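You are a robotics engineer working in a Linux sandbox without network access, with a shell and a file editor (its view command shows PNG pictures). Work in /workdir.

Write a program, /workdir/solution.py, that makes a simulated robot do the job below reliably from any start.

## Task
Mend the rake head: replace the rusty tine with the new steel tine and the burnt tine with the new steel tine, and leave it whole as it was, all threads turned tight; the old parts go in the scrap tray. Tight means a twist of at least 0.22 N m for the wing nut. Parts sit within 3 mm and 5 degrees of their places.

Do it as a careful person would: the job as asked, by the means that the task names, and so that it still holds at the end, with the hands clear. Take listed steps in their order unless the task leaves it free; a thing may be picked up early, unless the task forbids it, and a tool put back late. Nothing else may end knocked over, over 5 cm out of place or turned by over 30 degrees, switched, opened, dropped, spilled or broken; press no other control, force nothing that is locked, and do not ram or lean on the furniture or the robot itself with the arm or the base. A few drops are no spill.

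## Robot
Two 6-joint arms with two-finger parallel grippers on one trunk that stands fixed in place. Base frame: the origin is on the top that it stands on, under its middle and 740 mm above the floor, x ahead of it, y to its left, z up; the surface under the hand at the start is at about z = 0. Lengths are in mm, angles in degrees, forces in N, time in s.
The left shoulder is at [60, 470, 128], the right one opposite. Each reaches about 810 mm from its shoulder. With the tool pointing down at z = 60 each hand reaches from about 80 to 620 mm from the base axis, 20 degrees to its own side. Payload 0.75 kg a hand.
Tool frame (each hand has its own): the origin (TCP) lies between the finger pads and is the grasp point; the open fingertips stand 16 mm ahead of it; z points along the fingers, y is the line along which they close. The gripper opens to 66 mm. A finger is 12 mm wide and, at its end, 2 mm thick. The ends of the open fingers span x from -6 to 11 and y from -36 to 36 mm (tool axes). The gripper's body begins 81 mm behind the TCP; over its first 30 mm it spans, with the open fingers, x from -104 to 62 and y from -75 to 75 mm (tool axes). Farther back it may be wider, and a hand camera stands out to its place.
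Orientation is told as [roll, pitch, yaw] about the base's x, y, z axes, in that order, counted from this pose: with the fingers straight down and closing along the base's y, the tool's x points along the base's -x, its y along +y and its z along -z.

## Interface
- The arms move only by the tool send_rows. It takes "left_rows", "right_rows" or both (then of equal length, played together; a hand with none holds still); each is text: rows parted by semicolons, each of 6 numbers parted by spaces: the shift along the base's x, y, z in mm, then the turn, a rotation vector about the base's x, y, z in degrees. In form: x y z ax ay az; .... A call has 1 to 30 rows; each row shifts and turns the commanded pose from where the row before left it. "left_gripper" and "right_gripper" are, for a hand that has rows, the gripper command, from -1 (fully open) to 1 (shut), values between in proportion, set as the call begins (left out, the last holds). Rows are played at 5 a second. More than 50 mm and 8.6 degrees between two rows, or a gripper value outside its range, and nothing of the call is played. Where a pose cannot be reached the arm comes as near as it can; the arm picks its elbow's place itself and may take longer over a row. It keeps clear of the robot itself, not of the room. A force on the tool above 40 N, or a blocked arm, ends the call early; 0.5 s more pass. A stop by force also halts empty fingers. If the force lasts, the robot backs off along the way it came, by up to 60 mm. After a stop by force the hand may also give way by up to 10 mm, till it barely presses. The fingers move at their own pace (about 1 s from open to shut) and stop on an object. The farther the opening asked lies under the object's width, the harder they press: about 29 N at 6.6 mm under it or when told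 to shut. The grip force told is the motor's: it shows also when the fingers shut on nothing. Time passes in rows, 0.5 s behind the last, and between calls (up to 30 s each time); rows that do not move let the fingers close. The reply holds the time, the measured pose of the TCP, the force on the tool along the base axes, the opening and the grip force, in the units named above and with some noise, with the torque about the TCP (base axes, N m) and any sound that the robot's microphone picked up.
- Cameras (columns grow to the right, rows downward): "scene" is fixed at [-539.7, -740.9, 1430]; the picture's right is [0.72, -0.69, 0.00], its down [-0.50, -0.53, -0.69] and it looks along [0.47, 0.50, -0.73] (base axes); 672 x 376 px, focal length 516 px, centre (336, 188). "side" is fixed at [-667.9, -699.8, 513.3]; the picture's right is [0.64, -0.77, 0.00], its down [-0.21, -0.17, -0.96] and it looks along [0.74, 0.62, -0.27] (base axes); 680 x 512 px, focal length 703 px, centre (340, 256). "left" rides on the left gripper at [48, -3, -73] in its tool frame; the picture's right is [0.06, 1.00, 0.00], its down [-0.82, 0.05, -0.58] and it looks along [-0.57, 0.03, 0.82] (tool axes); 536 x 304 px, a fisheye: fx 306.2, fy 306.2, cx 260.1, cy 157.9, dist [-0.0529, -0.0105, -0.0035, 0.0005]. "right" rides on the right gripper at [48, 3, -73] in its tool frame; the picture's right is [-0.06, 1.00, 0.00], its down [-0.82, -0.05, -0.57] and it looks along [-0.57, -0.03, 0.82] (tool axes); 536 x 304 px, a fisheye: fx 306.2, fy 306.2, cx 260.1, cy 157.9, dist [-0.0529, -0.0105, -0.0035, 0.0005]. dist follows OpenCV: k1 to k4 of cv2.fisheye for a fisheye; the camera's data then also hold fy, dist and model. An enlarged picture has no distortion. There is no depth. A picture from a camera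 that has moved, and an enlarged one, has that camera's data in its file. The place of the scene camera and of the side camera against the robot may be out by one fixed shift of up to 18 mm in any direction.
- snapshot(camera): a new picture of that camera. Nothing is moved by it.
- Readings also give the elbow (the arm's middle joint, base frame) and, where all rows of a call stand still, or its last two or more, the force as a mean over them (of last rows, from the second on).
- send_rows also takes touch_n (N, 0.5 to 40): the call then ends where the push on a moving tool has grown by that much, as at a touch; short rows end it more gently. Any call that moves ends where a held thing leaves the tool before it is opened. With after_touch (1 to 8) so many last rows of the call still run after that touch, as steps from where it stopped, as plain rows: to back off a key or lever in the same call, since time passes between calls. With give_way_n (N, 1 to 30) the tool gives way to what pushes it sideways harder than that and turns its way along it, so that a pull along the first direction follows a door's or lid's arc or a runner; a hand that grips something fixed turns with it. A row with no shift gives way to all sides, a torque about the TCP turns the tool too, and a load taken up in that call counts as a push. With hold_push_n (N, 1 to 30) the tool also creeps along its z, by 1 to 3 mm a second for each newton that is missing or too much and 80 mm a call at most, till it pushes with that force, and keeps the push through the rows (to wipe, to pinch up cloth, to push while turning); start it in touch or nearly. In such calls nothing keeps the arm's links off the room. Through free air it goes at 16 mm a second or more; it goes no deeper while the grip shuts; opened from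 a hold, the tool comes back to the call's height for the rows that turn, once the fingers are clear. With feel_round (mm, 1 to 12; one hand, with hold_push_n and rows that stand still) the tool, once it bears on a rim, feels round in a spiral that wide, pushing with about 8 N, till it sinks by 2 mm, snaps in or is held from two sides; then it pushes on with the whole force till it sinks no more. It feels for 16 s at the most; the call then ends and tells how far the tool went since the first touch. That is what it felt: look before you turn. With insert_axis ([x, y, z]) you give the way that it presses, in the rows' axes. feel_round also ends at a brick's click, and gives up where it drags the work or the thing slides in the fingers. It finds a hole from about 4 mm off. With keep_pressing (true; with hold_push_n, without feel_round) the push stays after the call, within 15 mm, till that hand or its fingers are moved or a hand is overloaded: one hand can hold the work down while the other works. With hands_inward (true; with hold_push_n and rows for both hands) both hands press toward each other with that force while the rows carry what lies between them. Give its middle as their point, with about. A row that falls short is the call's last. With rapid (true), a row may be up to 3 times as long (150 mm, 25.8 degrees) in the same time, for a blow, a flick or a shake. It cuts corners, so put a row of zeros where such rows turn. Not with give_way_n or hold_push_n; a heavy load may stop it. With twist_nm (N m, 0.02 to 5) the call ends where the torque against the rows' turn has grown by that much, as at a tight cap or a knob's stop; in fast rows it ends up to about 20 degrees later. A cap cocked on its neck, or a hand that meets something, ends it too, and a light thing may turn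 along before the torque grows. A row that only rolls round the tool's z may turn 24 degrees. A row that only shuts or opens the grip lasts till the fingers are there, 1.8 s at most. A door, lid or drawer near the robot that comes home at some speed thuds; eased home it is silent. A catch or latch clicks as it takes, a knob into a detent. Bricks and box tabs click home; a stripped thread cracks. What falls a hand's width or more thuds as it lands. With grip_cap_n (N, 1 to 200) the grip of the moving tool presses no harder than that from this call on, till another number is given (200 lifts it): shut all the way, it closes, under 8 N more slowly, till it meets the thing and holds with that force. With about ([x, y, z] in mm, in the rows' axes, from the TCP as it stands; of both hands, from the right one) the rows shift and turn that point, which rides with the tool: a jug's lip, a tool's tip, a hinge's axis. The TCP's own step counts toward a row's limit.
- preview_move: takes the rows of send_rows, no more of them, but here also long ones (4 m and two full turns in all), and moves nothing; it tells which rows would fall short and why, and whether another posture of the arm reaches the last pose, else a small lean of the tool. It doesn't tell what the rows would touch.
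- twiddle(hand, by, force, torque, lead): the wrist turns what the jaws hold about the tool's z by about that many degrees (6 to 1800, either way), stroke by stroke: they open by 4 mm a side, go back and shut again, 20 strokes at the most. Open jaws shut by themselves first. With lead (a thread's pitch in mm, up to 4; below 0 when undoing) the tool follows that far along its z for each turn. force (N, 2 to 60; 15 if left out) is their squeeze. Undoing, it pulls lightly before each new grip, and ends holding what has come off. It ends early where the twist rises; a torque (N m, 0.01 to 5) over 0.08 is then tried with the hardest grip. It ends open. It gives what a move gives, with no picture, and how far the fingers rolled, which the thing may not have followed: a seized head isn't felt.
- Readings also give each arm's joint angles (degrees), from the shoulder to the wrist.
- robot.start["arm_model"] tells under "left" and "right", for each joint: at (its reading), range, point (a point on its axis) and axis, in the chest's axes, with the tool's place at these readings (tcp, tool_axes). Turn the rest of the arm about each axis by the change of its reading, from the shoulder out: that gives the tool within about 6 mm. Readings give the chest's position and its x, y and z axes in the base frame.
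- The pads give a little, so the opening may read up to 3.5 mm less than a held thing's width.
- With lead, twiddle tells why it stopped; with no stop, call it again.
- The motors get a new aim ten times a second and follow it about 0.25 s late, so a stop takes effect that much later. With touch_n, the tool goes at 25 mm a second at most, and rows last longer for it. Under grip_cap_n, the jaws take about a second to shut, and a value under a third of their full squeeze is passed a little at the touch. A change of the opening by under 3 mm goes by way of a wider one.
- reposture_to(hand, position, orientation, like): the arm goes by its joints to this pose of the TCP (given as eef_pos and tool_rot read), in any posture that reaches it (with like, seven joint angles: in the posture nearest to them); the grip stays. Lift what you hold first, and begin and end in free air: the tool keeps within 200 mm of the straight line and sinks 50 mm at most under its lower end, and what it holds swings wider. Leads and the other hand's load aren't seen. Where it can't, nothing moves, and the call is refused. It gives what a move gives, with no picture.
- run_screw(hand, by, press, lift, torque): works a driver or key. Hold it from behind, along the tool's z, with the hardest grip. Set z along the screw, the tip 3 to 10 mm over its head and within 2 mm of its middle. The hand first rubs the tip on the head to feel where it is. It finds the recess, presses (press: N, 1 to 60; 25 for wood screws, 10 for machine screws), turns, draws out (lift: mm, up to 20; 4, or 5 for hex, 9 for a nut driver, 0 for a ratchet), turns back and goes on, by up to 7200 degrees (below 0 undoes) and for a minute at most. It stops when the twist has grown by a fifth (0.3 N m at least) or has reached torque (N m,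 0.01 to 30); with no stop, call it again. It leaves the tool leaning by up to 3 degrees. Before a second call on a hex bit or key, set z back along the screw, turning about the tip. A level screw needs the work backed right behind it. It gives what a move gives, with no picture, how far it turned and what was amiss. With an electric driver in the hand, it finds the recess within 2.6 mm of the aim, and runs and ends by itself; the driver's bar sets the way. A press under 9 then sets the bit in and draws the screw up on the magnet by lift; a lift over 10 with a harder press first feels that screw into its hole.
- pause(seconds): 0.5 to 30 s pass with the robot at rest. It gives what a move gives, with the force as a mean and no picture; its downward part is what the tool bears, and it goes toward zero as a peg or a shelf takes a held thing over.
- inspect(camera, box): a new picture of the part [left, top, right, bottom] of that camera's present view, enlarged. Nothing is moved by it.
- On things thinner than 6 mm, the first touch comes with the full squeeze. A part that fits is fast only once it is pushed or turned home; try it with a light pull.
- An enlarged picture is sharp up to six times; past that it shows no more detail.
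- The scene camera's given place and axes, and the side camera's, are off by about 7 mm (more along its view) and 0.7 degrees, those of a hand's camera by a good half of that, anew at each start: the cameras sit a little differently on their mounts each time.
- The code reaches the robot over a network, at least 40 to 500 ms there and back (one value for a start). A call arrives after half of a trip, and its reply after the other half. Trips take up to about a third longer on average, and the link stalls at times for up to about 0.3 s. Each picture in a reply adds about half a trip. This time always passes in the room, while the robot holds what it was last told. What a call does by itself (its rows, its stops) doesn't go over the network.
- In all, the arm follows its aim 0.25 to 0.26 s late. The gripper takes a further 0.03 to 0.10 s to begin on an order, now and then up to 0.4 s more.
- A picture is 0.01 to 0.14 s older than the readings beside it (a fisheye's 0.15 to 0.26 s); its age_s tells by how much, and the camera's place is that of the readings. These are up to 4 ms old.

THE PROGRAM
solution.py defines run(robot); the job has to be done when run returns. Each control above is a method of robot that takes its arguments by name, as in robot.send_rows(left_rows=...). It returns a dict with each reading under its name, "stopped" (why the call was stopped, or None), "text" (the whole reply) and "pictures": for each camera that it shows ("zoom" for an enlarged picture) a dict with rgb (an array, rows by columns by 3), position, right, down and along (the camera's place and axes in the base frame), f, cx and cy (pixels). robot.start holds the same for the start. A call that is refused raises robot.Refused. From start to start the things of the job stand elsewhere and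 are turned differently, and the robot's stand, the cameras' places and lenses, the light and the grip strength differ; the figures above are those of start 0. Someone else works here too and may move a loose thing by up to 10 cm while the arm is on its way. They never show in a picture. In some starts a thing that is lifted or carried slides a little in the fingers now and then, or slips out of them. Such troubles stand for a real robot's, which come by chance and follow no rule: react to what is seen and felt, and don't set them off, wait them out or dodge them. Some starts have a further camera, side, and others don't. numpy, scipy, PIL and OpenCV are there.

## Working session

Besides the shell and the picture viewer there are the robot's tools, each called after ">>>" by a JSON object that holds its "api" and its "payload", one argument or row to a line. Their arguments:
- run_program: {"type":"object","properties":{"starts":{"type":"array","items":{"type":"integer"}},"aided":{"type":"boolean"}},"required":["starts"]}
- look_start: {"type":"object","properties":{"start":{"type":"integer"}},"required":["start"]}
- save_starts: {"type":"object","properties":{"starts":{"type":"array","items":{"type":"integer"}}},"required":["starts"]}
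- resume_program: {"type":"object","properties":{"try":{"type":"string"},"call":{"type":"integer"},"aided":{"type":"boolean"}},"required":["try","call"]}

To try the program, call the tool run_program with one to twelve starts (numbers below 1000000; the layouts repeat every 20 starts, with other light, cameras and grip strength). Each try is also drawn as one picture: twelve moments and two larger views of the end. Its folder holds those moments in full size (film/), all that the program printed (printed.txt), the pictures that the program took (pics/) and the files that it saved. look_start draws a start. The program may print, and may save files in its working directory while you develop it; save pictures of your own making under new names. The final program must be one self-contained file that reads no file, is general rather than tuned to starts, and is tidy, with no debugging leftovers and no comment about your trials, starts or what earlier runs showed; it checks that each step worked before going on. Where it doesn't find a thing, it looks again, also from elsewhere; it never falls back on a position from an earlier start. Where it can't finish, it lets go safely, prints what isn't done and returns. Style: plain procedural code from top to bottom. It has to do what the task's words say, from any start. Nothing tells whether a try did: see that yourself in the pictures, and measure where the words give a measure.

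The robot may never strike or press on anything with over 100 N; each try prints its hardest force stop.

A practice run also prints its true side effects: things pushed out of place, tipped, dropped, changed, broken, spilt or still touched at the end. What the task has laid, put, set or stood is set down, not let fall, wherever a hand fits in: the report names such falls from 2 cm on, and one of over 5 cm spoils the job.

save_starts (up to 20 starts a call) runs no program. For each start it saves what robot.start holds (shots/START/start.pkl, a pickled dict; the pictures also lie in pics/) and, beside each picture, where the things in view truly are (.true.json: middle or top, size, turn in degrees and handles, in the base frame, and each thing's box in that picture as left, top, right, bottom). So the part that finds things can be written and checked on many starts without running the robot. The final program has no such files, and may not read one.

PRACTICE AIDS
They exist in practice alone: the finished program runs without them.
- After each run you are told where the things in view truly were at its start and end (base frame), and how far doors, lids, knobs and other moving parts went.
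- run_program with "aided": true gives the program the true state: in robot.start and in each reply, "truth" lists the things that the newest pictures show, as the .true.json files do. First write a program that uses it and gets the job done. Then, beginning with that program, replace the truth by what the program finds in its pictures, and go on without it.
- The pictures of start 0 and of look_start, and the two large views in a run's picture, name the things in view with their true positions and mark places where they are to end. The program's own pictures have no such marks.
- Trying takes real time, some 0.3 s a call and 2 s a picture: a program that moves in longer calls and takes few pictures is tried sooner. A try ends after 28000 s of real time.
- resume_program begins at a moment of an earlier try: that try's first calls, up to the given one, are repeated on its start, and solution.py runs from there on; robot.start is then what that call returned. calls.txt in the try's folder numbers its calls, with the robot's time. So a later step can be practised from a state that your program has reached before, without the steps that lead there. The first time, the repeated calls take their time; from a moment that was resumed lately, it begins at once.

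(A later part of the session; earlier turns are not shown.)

```bash
cd /workdir; cat src/d_move.py src/e_bearings.py
```

```text
# ---------------------------------------------------------------- moving

def send(plans, **options):
    """Plays a list of commanded poses for each hand in the plans; returns why that stopped early, or None.

    After a stop the robot aims so that each arm, sagging as it does, stays where it is.
    """
    jumps = {hand: gap(ARM[hand]['command'], poses[0]) for hand, poses in plans.items()}
    count = int(max(max(norm(jump[:3]) / 48, norm(jump[3:]) / 8.4) for jump in jumps.values())) + 1
    plans = {hand: [frame(ARM[hand]['command'][:3, 3] + jump[:3] * f, rot(jump[3:] * f) @ ARM[hand]['command'][:3, :3])
                    for f in np.arange(1, count) / count] + plans[hand] for hand, jump in jumps.items()}
    for first in range(0, max(map(len, plans.values())), 30):
        parts = {hand: poses[first:first + 30] for hand, poses in plans.items()}
        rows = {hand + '_rows': '; '.join(' '.join('%.3f' % value for value in gap(a, b))
                                          for a, b in zip([ARM[hand]['command']] + part, part))
                for hand, part in parts.items()}
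        reading = WORLD['robot'].send_rows(**rows, **options)
        take_reading(reading)
        stopped = reading['stopped'] or ('out of reach' if 'out of reach' in reading['text'] else None)
        for hand, part in parts.items():
            angles = ARM[hand]['angles']
            ARM[hand]['command'] = kinematics(hand, angles + friction(hand, angles)[0])[0] if stopped else part[-1]
            ARM[hand]['friction_cov'] += np.diag(np.square(FRICTION_DRIFT)) * (100 if stopped else 1)
        if stopped:
            return stopped
    return None


def true_angles(hand):
    return ARM[hand]['angles'] + joint_errors(hand, ARM[hand]['angles'])


def lag_of(hand):
    """How far each joint stands behind its command."""
    arm = ARM[hand]
    aim = angles_for(hand, arm['command'], arm['angles'])
    return np.zeros(6) if aim is None else aim - arm['angles']


def sag_terms(hand, angles):
    pose, twists = kinematics(hand, angles)
    rise = np.linalg.solve(jacobian(twists, pose[:3, 3]), np.eye(6)[2])
    return np.column_stack([np.eye(6), np.diag(levers(hand, angles)), rise.clip(-.6, .6)])


def friction(hand, angles):
    """Each joint's sag at these angles and its dead band, as learnt from the moves so far."""
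    return sag_terms(hand, angles) @ ARM[hand]['friction'][6:], ARM[hand]['friction'][:6].clip(.05)


def learn_friction(hand, way):
    """Learns from the lag of the joints that last turned a known way, or that lag more than was thought possible."""
    arm, lag = ARM[hand], lag_of(hand)
    sag, band = friction(hand, arm['angles'])
    way = np.where(way == 0, np.sign(lag - sag) * (np.abs(lag - sag) > band), way)
    terms, cov = np.hstack([np.diag(way), sag_terms(hand, arm['angles'])])[way != 0], arm['friction_cov']
    noise = np.diag(np.square([.08, .12, .15, .12, .15, .15])[way != 0])
    gain = cov @ terms.T @ np.linalg.inv(terms @ cov @ terms.T + noise)
    arm['friction'] = arm['friction'] + gain @ (lag[way != 0] - terms @ arm['friction']).clip(-1, 1)
    arm['friction_cov'] = cov - gain @ terms @ cov


def commands(hand, path):
    """The poses to command for a path of true angles, each joint led by its friction; and how each ends up turning."""
    angles, true = ARM[hand]['angles'], true_angles(hand)
    sag, band = friction(hand, angles)
    ahead, error = ((lag_of(hand) - sag) / band).clip(-2, 2), joint_errors(hand, true)
    poses, last, run = [], angles, np.zeros(6)
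    for target in path:
        target = angles + target - true - joint_errors(hand, target) + error
        way = np.sign(target - last) * (np.abs(target - last) > .015)
        ahead = np.where((way != 0) & (ahead * way < .7), way * .95, ahead)
        run = np.where(run * way < 0, 0, run) + target - last
        poses.append(kinematics(hand, target + friction(hand, target)[0] + band * ahead)[0])
        last = target
    return poses + poses[-1:], np.sign(run) * (np.abs(run) > 1)


def follow(paths, free=False, **options):
    """Takes each hand's joints along its path of true angles; in free air that teaches their friction."""
    count, plans, ways = max(3, *map(len, paths.values())), {}, {}
    before = {hand: ARM[hand]['angles'] for hand in paths}
    for hand, path in paths.items():
        knots = np.linspace(0, len(path), count + 1)[1:]
        even = [np.interp(knots, range(len(path) + 1), joint) for joint in np.transpose([true_angles(hand), *path])]
        plans[hand], ways[hand] = commands(hand, np.transpose(even))
    stopped = send(plans, **options)
    if free and any(reading_of(hand, 'force')[2] > 14 for hand in paths):
        stopped = stopped or 'a hand bears on something'
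    for hand in paths if free and not stopped else ():
        moved = ARM[hand]['angles'] - before[hand]
        learn_friction(hand, np.sign(moved) * (np.abs(moved) > .08) if count == 3 else ways[hand])
    return stopped


def relaxed(hand):
    """The command under which the large joints neither push nor pull."""
    angles = ARM[hand]['angles']
    return kinematics(hand, angles + np.r_[friction(hand, angles)[0][:3], lag_of(hand)[3:]])[0]


def press_depth(hand):
    """How far a hand may aim beyond a surface to bear on it lightly: the nearer its shoulder, the stiffer it is."""
    return min(8, 1.5 + 4 * (norm((pose_of(hand)[:3, 3] - ARM[hand]['points'][0])[:2]) / 430) ** 3)


def jaws(opening, *hands):
    return {hand + '_gripper': 1 - opening / 33 for hand in hands}


def grip(opening, *hands):
    """Eases the arms, then opens or shuts their hands."""
    send({hand: [relaxed(hand)] for hand in hands})
    send({hand: [ARM[hand]['command']] for hand in hands}, **jaws(opening, *hands))


def within_limits(hand, angles):
    if angles is None:
        return False
    low, high = ARM[hand]['limits'].T
    read = angles - WORLD['state'][ARM[hand]['slot']][6:12]
    return bool(np.all((read > low + [3, 3, 25, 3, 3, 3]) & (read < high - 3)))


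def posture_for(hand, goal):
    """The joint angles, elbow up, at which a hand reaches a pose, or None."""
    arm = ARM[hand]
    seed = np.array([0, 15, 85, 0, 80, 0.])
    ahead, wanted = (point - arm['points'][0] for point in (kinematics(hand, seed)[0][:3, 3], goal[:3, 3]))
    seed[0] = (np.arctan2(wanted[1], wanted[0]) - np.arctan2(ahead[1], ahead[0])) / RAD * arm['axes'][0, 2]
    seed[5] = gap(kinematics(hand, seed)[0], goal)[3:] @ kinematics(hand, seed)[1][3:, 5]
    angles = angles_for(hand, goal, seed)
    angles = None if angles is None else (angles + 180) % 360 - 180
    return angles if within_limits(hand, angles) else None


def straight(hand, angles, goal, speed):
    """The joint angles along a straight line to a goal, rolling the way that the wrist allows, or None."""
    start = kinematics(hand, angles)[0]
    across = np.cross(start[:3, 2], goal[:3, 2])
    swing = unit(across) * np.arctan2(norm(across), start[:3, 2] @ goal[:3, 2]) / RAD
    short, shift = rotvec(start[:3, :3].T @ rot(-swing) @ goal[:3, :3])[2], goal[:3, 3] - start[:3, 3]
    for roll in (short, short - 360 * np.sign(short)):
        path, count = [angles], int(max(norm(shift) / speed, np.hypot(norm(swing), roll) / 6.5)) + 1
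        for f in np.arange(1, count + 1) / count:
            pose = frame(start[:3, 3] + shift * f, rot(swing * f) @ start[:3, :3] @ rot(UP * roll * f))
            path.append(angles_for(hand, pose, path[-1]))
            if not within_limits(hand, path[-1]):
                break
        else:
            return path[1:]
    return None


def route(hand, goals, speed):
    path = [true_angles(hand)]
    for goal in goals:
        leg = straight(hand, path[-1], goal, speed)
        if leg is None:
            return None
        path += leg
    return path[1:]


def require(condition, complaint):
    if not condition:
        raise RuntimeError(complaint)


def move(*goals, speed=12, **options):
    """Moves hands in straight lines; each goal holds a true pose for each of them. Returns why it stopped, or None."""
    paths = {hand: route(hand, [goal[hand] for goal in goals], speed) for hand in goals[0]}
    require(all(paths.values()), 'a hand cannot reach its goal')
    return follow(paths, **options)


def lift(height, *hands, speed=12):
    return move({hand: raised(pose_of(hand), height) for hand in hands}, speed=speed)


def correction(hand, goal, point, tolerance):
    """The angles that bring a point of the tool to where it is in the goal, by the wrist if that will do; or None."""
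    angles = true_angles(hand)
    pose, twists = kinematics(hand, angles)
    error = np.r_[apply(goal, point) - apply(pose, point), gap(pose, goal)[3:]]
    if norm(error[:2]) < tolerance and abs(error[2]) < 1 + tolerance and norm(error[3:5]) < 1 + tolerance and abs(error[5]) < max(1.2, 2 * tolerance):
        return None
    step = np.zeros(6)
    joints, rows = ([3, 4, 5], [0, 1, 5]) if abs(error[2]) < .8 + tolerance else ([1, 3, 4, 5], [0, 1, 2, 5])
    effect = jacobian(twists, apply(pose, point))
    step[joints] = np.linalg.solve(effect[np.ix_(rows, joints)], error[rows])
    if norm((error - effect @ step)[3:5]) < 1.2 and norm(error[:3]) < 8 and abs(error[5]) < 15:
        return [angles + step]
    path = route(hand, [goal], 12)
    require(path, 'a hand cannot reach its goal')
    return path


def settle(goals, point=(0, 0, 0), tolerance=.6):
    """Brings each hand exactly to its goal, as judged at a point of the tool."""
    for _ in range(6):
        paths = {hand: path for hand, goal in goals.items() if (path := correction(hand, goal, point, tolerance))}
        if not paths:
            break
        require(not follow(paths, free=True), 'a hand met something')


def set_down(goals):
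    """Lowers hands till what they hold has just reached the table."""
    for _ in range(3):
        if move({hand: raised(goal, -1) for hand, goal in goals.items()}, speed=4) or all(
                pose_of(hand)[2, 3] < goal[2, 3] + 2.5 or reading_of(hand, 'force')[2] > 8 for hand, goal in goals.items()):
            break


def feel_down(goals, pressing):
    """Lowers the pressing hands to their goals, bearing lightly; returns whether they got there.

    While they are held up, all the hands feel round in widening circles.
    """
    short = lambda hand: pose_of(hand)[2, 3] - goals[hand][2, 3]
    radius = 0
    for _ in range(18):
        most = max(map(short, pressing))
        if most < 1.5 or radius > 7:
            break
        aims = {hand: raised(goal, (max(short(hand) - 1.5, 0) - press_depth(hand)) * (hand in pressing)) for hand, goal in goals.items()}
        circle = [rot(UP * angle)[0] * radius for angle in range(0, 361, 30)] if radius else []
        if move(*[{hand: frame(shift) @ aim for hand, aim in aims.items()} for shift in circle + [UP * 0]], speed=3):
            break
        radius = 0 if max(map(short, pressing)) < most - 1.5 else max(radius + .8, 1.8)
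    return most < 1.5


def load_of(hand):
    """Points on a hand and on what it carries, in the tool's frame."""
    into = inverse(pose_of(hand))
    return np.vstack([apply(into @ pose_of(name), thing['shape']['hull']) for name, thing in THING.items()
                      if carrier_of(name) == hand and len(thing['shape']['hull'])])


def obstacles(hand, leave_out=()):
    return solids([name for name in THING if carrier_of(name) == hand] + list(leave_out)).values()


def rise_clear(hand):
    """Lifts a hand straight up, as far as it reaches, till it and its load are clear of all things."""
    load, bodies = load_of(hand), obstacles(hand)
    for _ in range(9):
        if distance_to(bodies, apply(pose_of(hand), load)).min() < 8 and route(hand, [raised(pose_of(hand), 15)], 7):
            lift(15, hand, speed=7)


def travel(hand, goal, speed=35, **options):
    """Takes a hand through free air to a goal, by the simplest way that keeps clear of all things."""
    start, load, bodies = pose_of(hand), load_of(hand), obstacles(hand)
    margin = min(20, *(distance_to(bodies, apply(pose, load)).min() - 1.5 for pose in (start, goal)))
    ways = []
    stay, back, home = frame(), frame((-80, 0, 0)), frame((30, 110 * side_of(hand), 0))
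    for first, last in ((stay, stay), (back, stay), (stay, back), (home, stay), (stay, home), (back, back), (home, home)):
        for height in (0, 170, 210, 250, 300):
            leave, arrive = (raised(pose, max(0, height - pose[2, 3])) for pose in (start, goal))
            stops = [start, leave, first @ leave, last @ arrive, arrive, goal]
            ways.append([b for a, b in zip(stops, stops[1:]) if b is goal or norm(gap(a, b)) > 1])
    best = (-1, None)
    for way in ways:
        path = route(hand, way, speed)
        if path:
            poses = [kinematics(hand, (a + b) / 2)[0] for a, b in zip(path, path[1:])] + [goal]
            best = max(best, (min(distance_to(bodies, apply(pose, load)).min() for pose in poses), path), key=lambda b: b[0])
            if best[0] >= margin:
                break
    room, path = best
    require(path and room >= min(margin, 5), 'the %s hand has no free way' % hand)
    require(not follow({hand: path}, free=True, **options), 'the %s hand was stopped on its way' % hand)


def roll(hand, degrees, opening, start=None, press=0, pace=23, **options):
    """Sets the jaws, then turns the last joint alone, anticlockwise from above, while aiming so much lower."""
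    start, count = ARM[hand]['command'] if start is None else start, int(abs(degrees) / pace) + 1
    poses = [start @ frame(rotation=rot(-UP * degrees * f)) for f in np.arange(1, count + 1) / count]
    pressed = [raised(pose, -press) for pose in [start] * (start is not ARM[hand]['command']) + poses]
    return send({hand: [ARM[hand]['command']] + pressed + poses[-1:] * int(press > 0)}, **jaws(opening, hand), **options)


# ---------------------------------------------------------------- getting one's bearings

def side_of(hand):
    return np.sign(ARM[hand]['points'][0][1])


def other(hand):
    return HANDS[1 - HANDS.index(hand)]


def nearest_hand(point):
    return min(HANDS, key=lambda hand: norm((point - ARM[hand]['points'][0])[:2]))


def on_rake(y, z):
    return apply(pose_of('rake'), (0, y, z))


def pointing_down(position, yaw=0., lean=0.):
    """A pose of the tool; its wrist may lean to the camera's side."""
    return upright(position, yaw) @ frame(rotation=rot((0, -lean, 0)) @ DOWN)


def heading(direction):
    return np.arctan2(direction[1], direction[0]) / RAD


def stand_aside(hand):
    """Takes a hand up to its own side, out of the other's way."""
    goal = pointing_down((260, 340 * side_of(hand), 290))
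    if norm(gap(pose_of(hand), goal)[:3]) > 30:
        travel(hand, goal)


def lookouts(hand):
    """Views of the table from one high place after another."""
    for x, y, yaw in ((235, 230, 0), (235, 120, 0), (260, 400, 0), (280, 300, -90), (280, 250, 90), (330, 250, 180)):
        if y < 200:
            stand_aside(other(hand))
        travel(hand, pointing_down((x, y * side_of(hand), 315), yaw * side_of(hand)))
        yield take(hand)


def look_down_on(hand, point, height):
    """A picture from above a point, or from as near to that as the hand reaches."""
    stand_aside(other(hand))
    towards = unit((ARM[hand]['points'][0] - point) * [1, 1, 0])
    poses = (pointing_down(point * [1, 1, 0] + towards * back + (-25, 0, height)) for back in range(0, 400, 20))
    pose = next((pose for pose in poses if posture_for(hand, raised(pose, 10)) is not None), None)
    require(pose is not None, 'there is no place to look from')
    travel(hand, pose)
    return look(hand)


def find_rake(view):
    """Finds the whole rake on its stand in a hand's picture, and with it the errors of that hand."""
    before, seen = memory(), search(view, 'stand', STAND, np.arange(-180, 180, 3))
    if seen is not None and 'stand' not in THING:
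        note('stand', STAND, None, seen, [50, 50, 0, 0, 0, 20])
        note('rake', RAKE, 'stand', frame(), [.7, .7, .1, 0, 0, .1])
        note('strip', STRIP, 'rake', frame(UP * STRIP_SEAT), [.4, .4, .1, 0, 0, .1])
        for y in STUDS:
            note(('nut', y), NUT, 'rake', frame((0, y, NUT_SEAT)), [0, 0, .3, 0, 0, 0])
    if seen is not None and best_fit(view, ['stand', 'rake', 'strip'], [seen @ frame((0, y, 0)) for y in (0, -16, 16, -32, 32)]):
        return True
    recall(before)
    return False


def find_block(view):
    before, seen = memory(), search(view, 'block', BLOCK, np.arange(-45, 45, 6))
    if seen is not None:
        note('block', BLOCK, None, seen, [50, 50, 0, 0, 0, 90])
        if best_fit(view, ['block'], [seen @ upright((0, 0, 0), yaw) for yaw in (0, 90, -15, 15, 75, 105)]):
            return True
    recall(before)
    return False


def find_tray(view):
    seen = search(view, 'tray', TRAY, np.arange(-45, 45, 5))
    if seen is not None:
        note('tray', TRAY, None, seen)
    return seen is not None


def find_others(view):
    """Looks for the tray and the block of new tines, as far as they are still missing; returns whether both are known."""
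    return all(['tray' in THING or find_tray(view), 'block' in THING or find_block(view)])


def survey():
    """Finds the rake with each hand's camera, and the tray and the block with either."""
    for hand in HANDS:
        view = next((view for view in lookouts(hand) if find_fingers(view) and find_rake(view)), None)
        require(view, 'the %s hand does not see the rake' % hand)
        known = find_others(view)
    for hand in HANDS:
        known = known or any(fit(view, ['stand', 'rake', 'strip']) and find_others(view) for view in lookouts(hand))
    require(known, 'the scrap tray or the new tines are not to be seen')


def views_round(point):
    """Pictures from above a point, and then of the whole table."""
    nearest = nearest_hand(point)
    yield look_down_on(nearest, point * [1, 1, 0] + (-40 if point[0] > 170 else 130 - point[0], 0, 0), 290)
    for hand in (nearest, other(nearest)):
        for view in lookouts(hand):
            fit(view, ['stand', 'rake'])
            yield view


def find_again(name, seats):
    """Finds a lost nut or tine: in the seat (carrier, poses, floor) that it was over, or lying somewhere."""
    form, last = THING[name]['shape'], pose_of(name)[:3, 3]
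    for on, poses, floor in seats:
        place = (pose_of(on) @ poses[0])[:3, 3]
        if norm((place - last)[:2]) < 20:
            hand = nearest_hand(place)
            look_down_on(hand, place, 235)
            view = take(hand, place)
            pose = spot(view, form, [pose_of(on) @ pose for pose in poses], [2.5, 2.5, 1, 1.5, 1.5, 10], floor)
            if pose is not None:
                seen = inverse(pose_of(on)) @ pose
                return note(name, form, on, upright((*poses[0][:2, 3], seen[2, 3]), yaw_of(seen)))
    length = np.ptp(form['hull'], axis=0).max()
    for view in views_round(last):
        places = [place for place, size in oddities(view) if .5 * length < size < 1.4 * length and 0 < place[0, 3] < 600]
        for place in sorted(places, key=lambda place: norm((place[:3, 3] - last)[:2]))[:3]:
            closer = take(view['hand'], place[:3, 3], int(length) + 30)
            pose = spot(closer, form, [place @ rest for rest in form['rests']], [3, 3, 3, 3, 3, 6])
            if pose is not None:
                return put(name, None, pose)
    require(False, 'a part is nowhere to be seen')


# ---------------------------------------------------------------- holding things

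PINCH = np.array([2.8, 0, 11])  # the point of the tool at which the very tips of the fingers hold a thing


def opening_of(hand):
    return reading_of(hand, 'gripper_width')


def holds(hand, form):
    return abs(opening_of(hand) - form['grip']) < 2.8 and gripping(hand)


def carried_by(hand):
    return [name for name, thing in THING.items() if thing['on'] == hand and 'grip' in thing['shape']]


def expect(name, seen, complaint):
    """Gives a thing up for lost unless it was seen."""
    if not seen:
        lose(name)
    require(seen, complaint)


def pitch_of(held):
    """The lean of the tool at which a part that it holds like this stands upright."""
    return np.arctan2(-held[0, 2], -held[2, 2]) / RAD


def pitched(pose, height, pitches):
    """A held part's pose, and that pose as it would be after swinging about the line between the jaws."""
    pivot = apply(pose, UP * height)
    return [frame(pivot, rot((0, pitch, 0))) @ frame(-pivot) @ pose for pitch in pitches]


def in_hand(hand, name):
    return inverse(pose_of(hand)) @ pose_of(name)


def carried_to(hand, name, goal):
    """The tool's pose that puts the thing in the hand at a goal."""
    return goal @ inverse(in_hand(hand, name))


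def best_pose(hand, poses, leave_out=(), clear=40):
    """Of some poses for the tool, the one with room round it for which the wrist rolls least, or None."""
    load, bodies, ranked = load_of(hand), obstacles(hand, [*leave_out, other(hand) + ' body', other(hand) + ' fingers']), []
    for pose in poses:
        angles = posture_for(hand, pose)
        if angles is not None and posture_for(hand, raised(pose, clear)) is not None:
            ranked.append((min(20, distance_to(bodies, apply(pose, load)).min()) - abs(angles[5]) / 90, len(ranked), pose))
    return max(ranked)[2] if ranked else None


def parking_place(hand, near):
    """A spot of the table before the rake with room for a part and, higher up, for the hand."""
    bodies = [*obstacles(hand, [other(hand) + ' body', other(hand) + ' fingers']), (inverse(strip_place()), STRIP['boxes'])]
    places = table_grid(0, 15).reshape(-1, 3)
    span = norm((places - ARM[hand]['points'][0])[:, :2])
    places = places[(span > 215) & (span < 470) & (places[:, 0] > 40) & (places[:, 0] < pose_of('stand')[0, 3] - 60)
                    & (np.abs(places[:, 1]) < 400)]
    room = np.minimum(distance_to(bodies, places) - 55, distance_to(bodies, places + UP * 125) - 125).clip(max=0)
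    return places[(room - .02 * norm(places - near)).argmax()]


def strip_place():
    """Where the keeper strip is to lie meanwhile: alongside the rake and midway between the arms."""
    stand = pose_of('stand')
    return upright(apply(stand, (-125, inverse(stand)[1, 3], 0)), yaw_of(stand))
```

```bash
cd /workdir; cat src/f_nuts.py src/g_strip.py
```

```text
# ---------------------------------------------------------------- the wing nuts

NUT_OPEN = 54   # the opening that clears the wings
NUT_GRIP = 21   # the TCP's height over the nut's foot
WING_TIPS = 14  # their height over it
THREAD = 8.4    # how far a nut rises before it is off the thread


def nut_grasps(nut, height=0):
    """The tool's poses with the jaws at a nut's wing tips; for one on its side the hand leans along with it."""
    pose = pose_of(nut)
    if tilt_of(pose) < 45:
        return [pointing_down(pose[:3, 3] + UP * (NUT_GRIP + height), yaw_of(pose) + flip) for flip in (0, 180)]
    place = [*apply(pose, UP * WING_TIPS)[:2], apply(pose, NUT['contour'][:, :3])[:, 2].min() + 7.5 + height]
    return [pointing_down(place, heading(-pose[:, 2]), 45) @ frame(-PINCH)]


def nearest_nut_grasp(hand, nut, height=0):
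    return min(nut_grasps(nut, height), key=lambda pose: norm(gap(pose_of(hand), pose)[3:]))


def nut_height(nut):
    return (inverse(pose_of('rake')) @ pose_of(nut))[2, 3] - NUT_SEAT


def see_nut(view, nut):
    """Finds a nut near its noted place, at any heading; on its stud it also tells the filter where the rake is."""
    start = pose_of(nut)
    guesses = [upright(start[:3, 3], yaw) @ frame(rotation=start[:3, :3]) for yaw in range(0, 180, 30)]
    if whereabouts(nut) != 'rake':
        return see(view, nut, guesses, [2.5, 2.5, 2, 3, 3, 10])
    pose = spot(view, NUT, guesses, [2.5, 2.5, 1.5, 0, 0, 10])
    if pose is not None:
        confirm(view, nut, (0, 0, 0), pose[:3, 3], 1.5)
        THING[nut]['pose'] = THING[nut]['pose'] @ upright((0, 0, 0), yaw_of(pose) - yaw_of(start))
    return pose is not None


def see_held_nut(view, nut):
    hand = view['hand']
    guesses = [pose_of(hand) @ pose for pose in pitched(THING[nut]['pose'], WING_TIPS, (0, 15, -15, 30, -30, 45, -45))]
    require(holds(hand, NUT) and see(view, nut, guesses, [2, .7, 2.5, 2, 6, 6]), 'a wing nut does not show in the jaws')


def find_nut(nut):
    if whereabouts(nut) == 'lost':
        poses = [upright((0, nut[1], NUT_SEAT + height), yaw) for height in (8, 4, 0) for yaw in range(0, 180, 30)]
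        find_again(nut, [('rake', poses, -1)])
        loosen(nut, [0, 0, 1, 0, 0, 0])


def reach_round_nut(hand, nut, grasp):
    """Brings the open jaws from above to either side of a nut's wing tips."""
    stand_aside(other(hand))
    travel(hand, raised(grasp, 45), **jaws(NUT_OPEN, hand))
    expect(nut, see_nut(look(hand), nut), 'a wing nut is not where it was')
    settle({hand: nearest_nut_grasp(hand, nut, 28)}, tolerance=1.5)
    require(not move({hand: nearest_nut_grasp(hand, nut, 1)}, speed=7, free=True), 'a hand met something at a wing nut')
    centre_on_nut(hand, nut)


def centre_on_nut(hand, nut):
    loosen('rake', [.3, .3, .05, 0, 0, .05])
    expect(nut, see_nut(look(hand), nut), 'a wing nut does not show between the jaws')
    settle({hand: nearest_nut_grasp(hand, nut)}, tolerance=.7)


def wrist_roll(hand, angles=None):
    """The last joint's angle, counted anticlockwise from above."""
    angles = ARM[hand]['angles'] if angles is None else angles
    return angles[5] * np.sign(kinematics(hand, angles)[1][5, 5])


def rolled_most_nearly(hand, poses, degrees):
    rolls = [(abs(wrist_roll(hand, angles) - degrees), k) for k, pose in enumerate(poses)
             if (angles := posture_for(hand, pose)) is not None]
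    require(rolls, 'a stud is out of reach')
    return poses[min(rolls)[1]]


def stroke(hand, nut, way, press=0, **options):
    """Grips a nut and turns it as far as the wrist's quarter turn that way; returns why that stopped early, or None."""
    before = wrist_roll(hand)
    stopped = roll(hand, way * 90 - before, 0, relaxed(hand), press, **options)
    turned = (wrist_roll(hand) - before) * (opening_of(hand) > 30)
    rise = np.clip(PITCH * turned / 360, -max(nut_height(nut), 0), max(THREAD + 1 - nut_height(nut), 0))
    THING[nut]['pose'] = THING[nut]['pose'] @ upright(UP * rise, turned)
    loosen(nut, [0, 0, .15 if way > 0 else .4, 0, 0, 0])
    return stopped


def swing_back(hand, nut, way, look_again):
    """Opens the jaws, turns them back by half a turn if the wrist allows that, and centres them on the nut anew."""
    roll(hand, -way * 180 * (way * wrist_roll(hand) > 20), NUT_OPEN)
    if look_again:
        centre_on_nut(hand, nut)
    else:
        settle({hand: nearest_nut_grasp(hand, nut)}, tolerance=1.8)


def unscrew(hand, nut):
    """Turns a nut off its stud and lifts it clear."""
    reach_round_nut(hand, nut, rolled_most_nearly(hand, nut_grasps(nut), -60))
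    risen = nut_height(nut)
    for count in range(1, 30):
        before = nut_height(nut)
        stroke(hand, nut, 1)
        risen, held = risen + nut_height(nut) - before, holds(hand, NUT)
        if held and (risen > THREAD or nut_height(nut) > THREAD + .8) and lift_nut(hand, nut):
            return
        swing_back(hand, nut, 1, count in (1, 4, 8) or not held or risen > THREAD - .7)
    require(False, 'a wing nut does not come off')


def lift_nut(hand, nut):
    """Pulls lightly at a nut and lifts it if it is off the thread; else leaves the hand where it was."""
    start, pull = pose_of(hand), 3 + press_depth(hand)
    lift(pull, hand, speed=3)
    if pose_of(hand)[2, 3] - start[2, 3] < .4 * pull:
        move({hand: start}, speed=5)
        return False
    note(nut, NUT, hand, frame(UP * NUT_GRIP, DOWN))
    move({hand: raised(start, 32)}, speed=8)
    see_held_nut(look(hand), nut)
    return True


def standing_pose(nut, place, yaw):
    """The tool's pose that sets the nut in it on the table, as nearly upright as the hand may lean there."""
    held = THING[nut]['pose']
    tool = pointing_down((0, 0, 0), yaw, np.clip(pitch_of(held), -32, 45))
    points = apply(tool @ held, NUT['contour'][:, :3])
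    return frame(place - [*(tool @ held)[:2, 3], points[:, 2].min()]) @ tool


def park_nut(hand, nut):
    """Stands the nut in the hand on the table."""
    stand_aside(other(hand))
    place = parking_place(hand, on_rake(nut[1], 0))
    tool = best_pose(hand, [standing_pose(nut, place, yaw) for yaw in range(0, 360, 30)])
    require(tool is not None, 'there is no room to put a wing nut down')
    travel(hand, raised(tool, 40))
    see_held_nut(look(hand), nut)
    tool = standing_pose(nut, place, yaw_of(tool))
    settle({hand: raised(tool, 14)}, tolerance=2)
    set_down({hand: tool})
    require(holds(hand, NUT), 'a wing nut has left the jaws')
    grip(NUT_OPEN, hand)
    put(nut, None, upright(pose_of(nut)[:3, 3] * [1, 1, 0], yaw_of(pose_of(nut))))
    lift(40, hand)
    expect(nut, see_nut(look(hand), nut) and tilt_of(pose_of(nut)) < 15, 'a wing nut does not stand where it was put')


def pick_up_nut(hands, nut):
    """Takes a loose nut with the first of these hands that reaches it."""
    grasps = [(hand, grasp) for hand in hands if (grasp := best_pose(hand, nut_grasps(nut), [nut])) is not None]
    require(grasps, 'a wing nut is out of reach')
    hand, grasp = grasps[0]
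    reach_round_nut(hand, nut, grasp)
    held = inverse(nearest_nut_grasp(hand, nut)) @ pose_of(nut)
    grip(0, hand)
    expect(nut, holds(hand, NUT), 'the jaws missed a wing nut')
    note(nut, NUT, hand, held)
    lift(40, hand)
    see_held_nut(look(hand), nut)


def take_nut_off(y):
    hand, nut = nearest_hand(on_rake(y, 0)), ('nut', y)
    find_nut(nut)
    if whereabouts(nut) == 'rake':
        unscrew(hand, nut)
    elif whereabouts(nut) == 'table':
        pick_up_nut([hand, other(hand)], nut)
    park_nut(whereabouts(nut), nut)


def slip_nut_over(hand, nut, y):
    """Brings the nut in the hand over a stud, lowers it onto the start of the thread and lets go."""
    above = on_rake(y, STUD_TOP + 24 + NUT_GRIP)
    stand_aside(other(hand))
    travel(hand, rolled_most_nearly(hand, [pointing_down(above, yaw) for yaw in range(0, 360, 15)], 90))
    see_held_nut(look(hand), nut)
    yaw, beside = yaw_of(pose_of(nut)), -13 * pose_of(hand)[:3, 0] * [1, 1, 0]
    at = lambda height, shift=0: {hand: carried_to(hand, nut, upright(on_rake(y, STUD_TOP + height) + shift, yaw))}
    foot = lambda: in_hand(hand, nut)[:3, 3]
    for _ in range(3):
        settle(at(10, beside), foot(), 2)
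        view = look(hand)
        see_held_nut(view, nut)
        require(anchor(view, 'rake', STUD, (0, y, STUD_TOP), NUT_SEAT), 'a stud does not show')
        settle(at(5), foot(), .5)
        feel_down(at(-5), [hand])
        for degrees in (-30, 30, 0):
            see_held_nut(look(hand), nut)
            offset = pose_of(nut)[:3, 3] - on_rake(y, STUD_TOP)
            if offset[2] < -3 and norm(offset[:2]) < 3.5 and tilt_of(pose_of(nut)) < 10:
                grip(NUT_OPEN, hand)
                seated = upright((0, y, NUT_SEAT + 8), yaw_of(pose_of(nut)) - yaw_of(pose_of('rake')))
                return note(nut, NUT, 'rake', seated, [0, 0, 1, 0, 0, 0])
            roll(hand, degrees, 0)
        lift(18, hand, speed=6)
    require(False, 'a wing nut does not go onto its stud')


def twist_of(hand):
    return reading_of(hand, 'wrist_torque')[2]


def tighten(hand, idle):
    """Turns on by small steps while the twist rises; returns whether it came safely over what the task asks."""
    twists = [0]
    while len(twists) < 16 and holds(hand, NUT) and np.mean(twists[-2:]) < .31 and max(twists) > .02 * len(twists) - .05:
        roll(hand, -3, 0)
        twists.append(twist_of(hand) - idle)
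    fingers_clear = pose_of(hand)[2, 3] > on_rake(0, NUT_SEAT)[2] + 17
    return fingers_clear and max(twists) > .28


def run_down(hand, nut):
    """Turns a nut down its stud and tightens it; returns whether it came tight."""
    idle = [.1]  # the twists that the wrist's own friction gives
    for count in range(1, 26):
        height = nut_height(nut)
        care = dict(pace=8, twist_nm=.13) if height < 1.7 else dict(twist_nm=.3)
        stopped = stroke(hand, nut, -1, (press_depth(hand) + 2) * (height > 6.5), **care)
        held = holds(hand, NUT)
        if not stopped:
            idle.append(twist_of(hand))
        elif tighten(hand, np.median(idle)):
            return True
        swing_back(hand, nut, -1, count % 3 == 1 or stopped or not held or nut_height(nut) < 1.2)
    return False


def put_nut_on(y):
    hand, nut = nearest_hand(on_rake(y, 0)), ('nut', y)
    find_nut(nut)
    if whereabouts(nut) == 'table':
        pick_up_nut([hand, other(hand)], nut)
    if whereabouts(nut) in HANDS and (whereabouts(nut) != hand or tilt_of(THING[nut]['pose']) < 165):
        park_nut(whereabouts(nut), nut)
        pick_up_nut([hand], nut)
    if whereabouts(nut) == hand:
        slip_nut_over(hand, nut, y)
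        centre_on_nut(hand, nut)
    else:
        reach_round_nut(hand, nut, rolled_most_nearly(hand, nut_grasps(nut), 60))
    tight = run_down(hand, nut)
    grip(NUT_OPEN, hand)
    lift(35, hand)
    expect(nut, see_nut(look(hand), nut), 'a wing nut does not show on its stud')
    stuck = nut_height(nut) > 3.5
    if stuck:
        unscrew(hand, nut)
    require(tight and not stuck, 'a wing nut did not come tight on its stud')


# ---------------------------------------------------------------- the keeper strip, which both hands carry by its ends

STRIP_OPEN = 46
STRIP_GRIP = 20  # the TCP's height over the strip's underside
END_HOLE = STUDS[-1]


def strip_grasps(pose, half=END_HOLE):
    """Each tool's pose at its end hole of a strip at this pose, with the camera looking inward."""
    return {hand: pointing_down(apply(pose, (0, half * side_of(hand), STRIP_GRIP)), yaw_of(pose) - 90 * side_of(hand))
            for hand in HANDS}


def strip_at(pose):
    """Each tool's pose with which the carried strip is at this pose."""
    grasps = strip_grasps(pose, norm(gap(pose_of('left end'), pose_of('right end'))[:3]) / 2)
    return {hand: grasps[hand] @ frame(UP * STRIP_GRIP - in_hand(hand, hand + ' end')[:3, 3]) for hand in HANDS}


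def carried_strip():
    """The level pose of the carried strip."""
    left, right = (pose_of(hand + ' end')[:3, 3] for hand in HANDS)
    return upright((left + right) / 2, heading(left - right) - 90)


def strip_level(height):
    """The pose right above or below the carried strip at a height of the rake."""
    return raised(carried_strip(), on_rake(0, height)[2] - carried_strip()[2, 3])


def see_strip(hand):
    """Finds a hand's end of the strip: by its edges, and by its end hole or the stud in that."""
    y = END_HOLE * side_of(hand)
    if whereabouts('strip') == 'rake':
        view = look(hand)
        return strip_on_rake(view) and anchor(view, 'rake', STUD, (0, y, STUD_TOP), NUT_SEAT)
    view = look(hand, needed=['strip'])
    return view['good'] and anchor(view, 'strip', STRIP_HOLE, (0, y, STRIP_HEIGHT))


def strip_on_rake(view):
    points = apply(pose_of('rake'), [(x, y, NUT_SEAT) for x in (-9, 9) for y in range(-195, 196, 5)])
    return share_in(view, GREEN, points[norm(points - view['pose'][:3, 3]).argsort()[:50]]) > .7


def find_strip():
    """Finds the lost strip, on the rake or on the table."""
    last = pose_of('strip')[:3, 3]
    if strip_on_rake(look_down_on('left', on_rake(100, 0), 250)):
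        return note('strip', STRIP, 'rake', frame(UP * STRIP_SEAT), [.5, .5, .1, 0, 0, .15])
    for view in views_round(last):
        before, seen = memory(), search(view, 'strip', STRIP, np.arange(-60, 61, 2))
        if seen is not None:
            note('strip', STRIP, None, seen, [50, 50, 0, 0, 0, 20])
            if best_fit(view, ['strip'], [seen @ frame((0, y, 0)) for y in (0, -16, 16, -32, 32)]):
                return
        recall(before)
    require(False, 'the keeper strip is nowhere to be seen')


def see_held_strip(hand):
    """Finds anew how a hand holds its end of the strip; returns the picture."""
    loosen(hand + ' end', [.3, 1.5, 1.5, 1.5, .7, .5])
    view = look(hand, needed=[hand + ' end'])
    seen = anchor(view, hand + ' end', STRIP_HOLE, (0, 0, STRIP_HEIGHT)) or view['good']
    require(holds(hand, STRIP_END) and seen, 'the keeper strip does not show in the jaws')
    return view


def pick_up_strip():
    if whereabouts('strip') == 'lost':
        find_strip()
    loosen('strip', [.5, .5, 0, 0, 0, .15] if whereabouts('strip') == 'rake' else [2, 2, 0, 0, 0, 1])
    for hand in HANDS:
        travel(hand, raised(strip_grasps(pose_of('strip'))[hand], 45), **jaws(STRIP_OPEN, hand))
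        expect('strip', see_strip(hand), 'the keeper strip is not where it was')
    settle(strip_grasps(raised(pose_of('strip'), 26)), tolerance=1.5)
    require(not move(strip_grasps(pose_of('strip')), speed=7, free=True), 'a hand met something at the keeper strip')
    expect('strip', all([see_strip(hand) for hand in HANDS]), 'the keeper strip is not between the jaws')
    settle(strip_grasps(pose_of('strip')))
    grip(0, *HANDS)
    expect('strip', all(holds(hand, STRIP_END) for hand in HANDS), 'the jaws missed the keeper strip')
    for hand in HANDS:
        end = pose_of('strip') @ upright((0, END_HOLE * side_of(hand), 0), 90 + 90 * side_of(hand))
        note(hand + ' end', STRIP_END, hand, inverse(pose_of(hand)) @ end, [1, 1, 1, 0, 0, 0])
    lose('strip')
    require(not lift(42, *HANDS, speed=4), 'the keeper strip does not come up')
    for hand in HANDS:
        see_held_strip(hand)


def carry_strip(*poses):
    """Carries the strip through some level poses, turning it by small steps."""
    stops = [carried_strip()]
    for pose in poses:
        start, step = stops[-1], gap(stops[-1], pose)
        count = int(abs(step[5]) / 5) + 1
        stops += [upright(start[:3, 3] + step[:3] * f, yaw_of(start) + step[5] * f) for f in np.arange(1, count + 1) / count]
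    require(not move(*map(strip_at, stops[1:]), speed=16), 'the keeper strip was stopped on its way')


def let_go_of_strip():
    grip(STRIP_OPEN, *HANDS)
    for hand in HANDS:
        del THING[hand + ' end']
    lift(45, *HANDS)


def raise_strip():
    """Lifts the carried strip straight up till it is higher than the studs."""
    for _ in range(3):
        if min(pose_of(hand + ' end')[2, 3] for hand in HANDS) < on_rake(0, STUD_TOP + 6)[2]:
            require(not move(strip_at(strip_level(STUD_TOP + 14)), speed=7), 'the keeper strip does not come up')


def lay_strip_down():
    place = strip_place()
    raise_strip()
    carry_strip(raised(place, STUD_TOP + 14), raised(place, 25))
    for hand in HANDS:
        see_held_strip(hand)
    set_down(strip_at(place))
    require(all(holds(hand, STRIP_END) for hand in HANDS), 'the keeper strip has left the jaws')
    note('strip', STRIP, None, place, [3, 3, 0, 0, 0, 1])
    let_go_of_strip()
    expect('strip', all([see_strip(hand) for hand in HANDS]), 'the keeper strip does not lie where it was put')


def take_strip_off():
    if 'left end' not in THING:
        pick_up_strip()
    lay_strip_down()


def thread_strip():
    """Lowers the strip over the studs, one end first, which then guides the other; returns whether it got down."""
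    first = min(HANDS, key=press_depth)
    goals = strip_at(pose_of('rake') @ frame(UP * (STUD_TOP - 5)))
    if not feel_down({hand: raised(goal, 13 * (hand != first)) for hand, goal in goals.items()}, [first]):
        return False
    for height in (STUD_TOP - 6, STUD_TOP - 15, STRIP_SEAT + 2.5):
        if not feel_down(strip_at(strip_level(height)), HANDS):
            return False
    move({hand: raised(pose_of(hand), -press_depth(hand) - 1.5) for hand in HANDS}, speed=3)
    for hand in HANDS:
        see_held_strip(hand)
    offsets = np.array([pose_of(hand + ' end')[:3, 3] - on_rake(END_HOLE * side_of(hand), STRIP_SEAT) for hand in HANDS])
    return offsets[:, 2].max() < 4 and norm(offsets[:, :2]).max() < 6


def put_strip_on():
    if 'left end' not in THING:
        pick_up_strip()
    over = lambda x, height: pose_of('rake') @ frame((x, 0, STUD_TOP + height))
    raise_strip()
    carry_strip(over(-45, 14))
    loosen('rake', [.4, .4, .05, 0, 0, .08])
    for hand in HANDS:
        anchor(see_held_strip(hand), 'rake', STUD, (0, END_HOLE * side_of(hand), STUD_TOP), STRIP_SEAT)
    carry_strip(over(0, 12))
    for hand in HANDS:
        see_held_strip(hand)
    settle(strip_at(over(0, 7)), UP * STRIP_GRIP)
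    require(thread_strip(), 'the keeper strip does not go over the studs')
    note('strip', STRIP, 'rake', frame(UP * STRIP_SEAT), [.5, .5, .1, 0, 0, .15])
    let_go_of_strip()
    expect('strip', all([see_strip(hand) for hand in HANDS]), 'the keeper strip does not lie on the tines')
```

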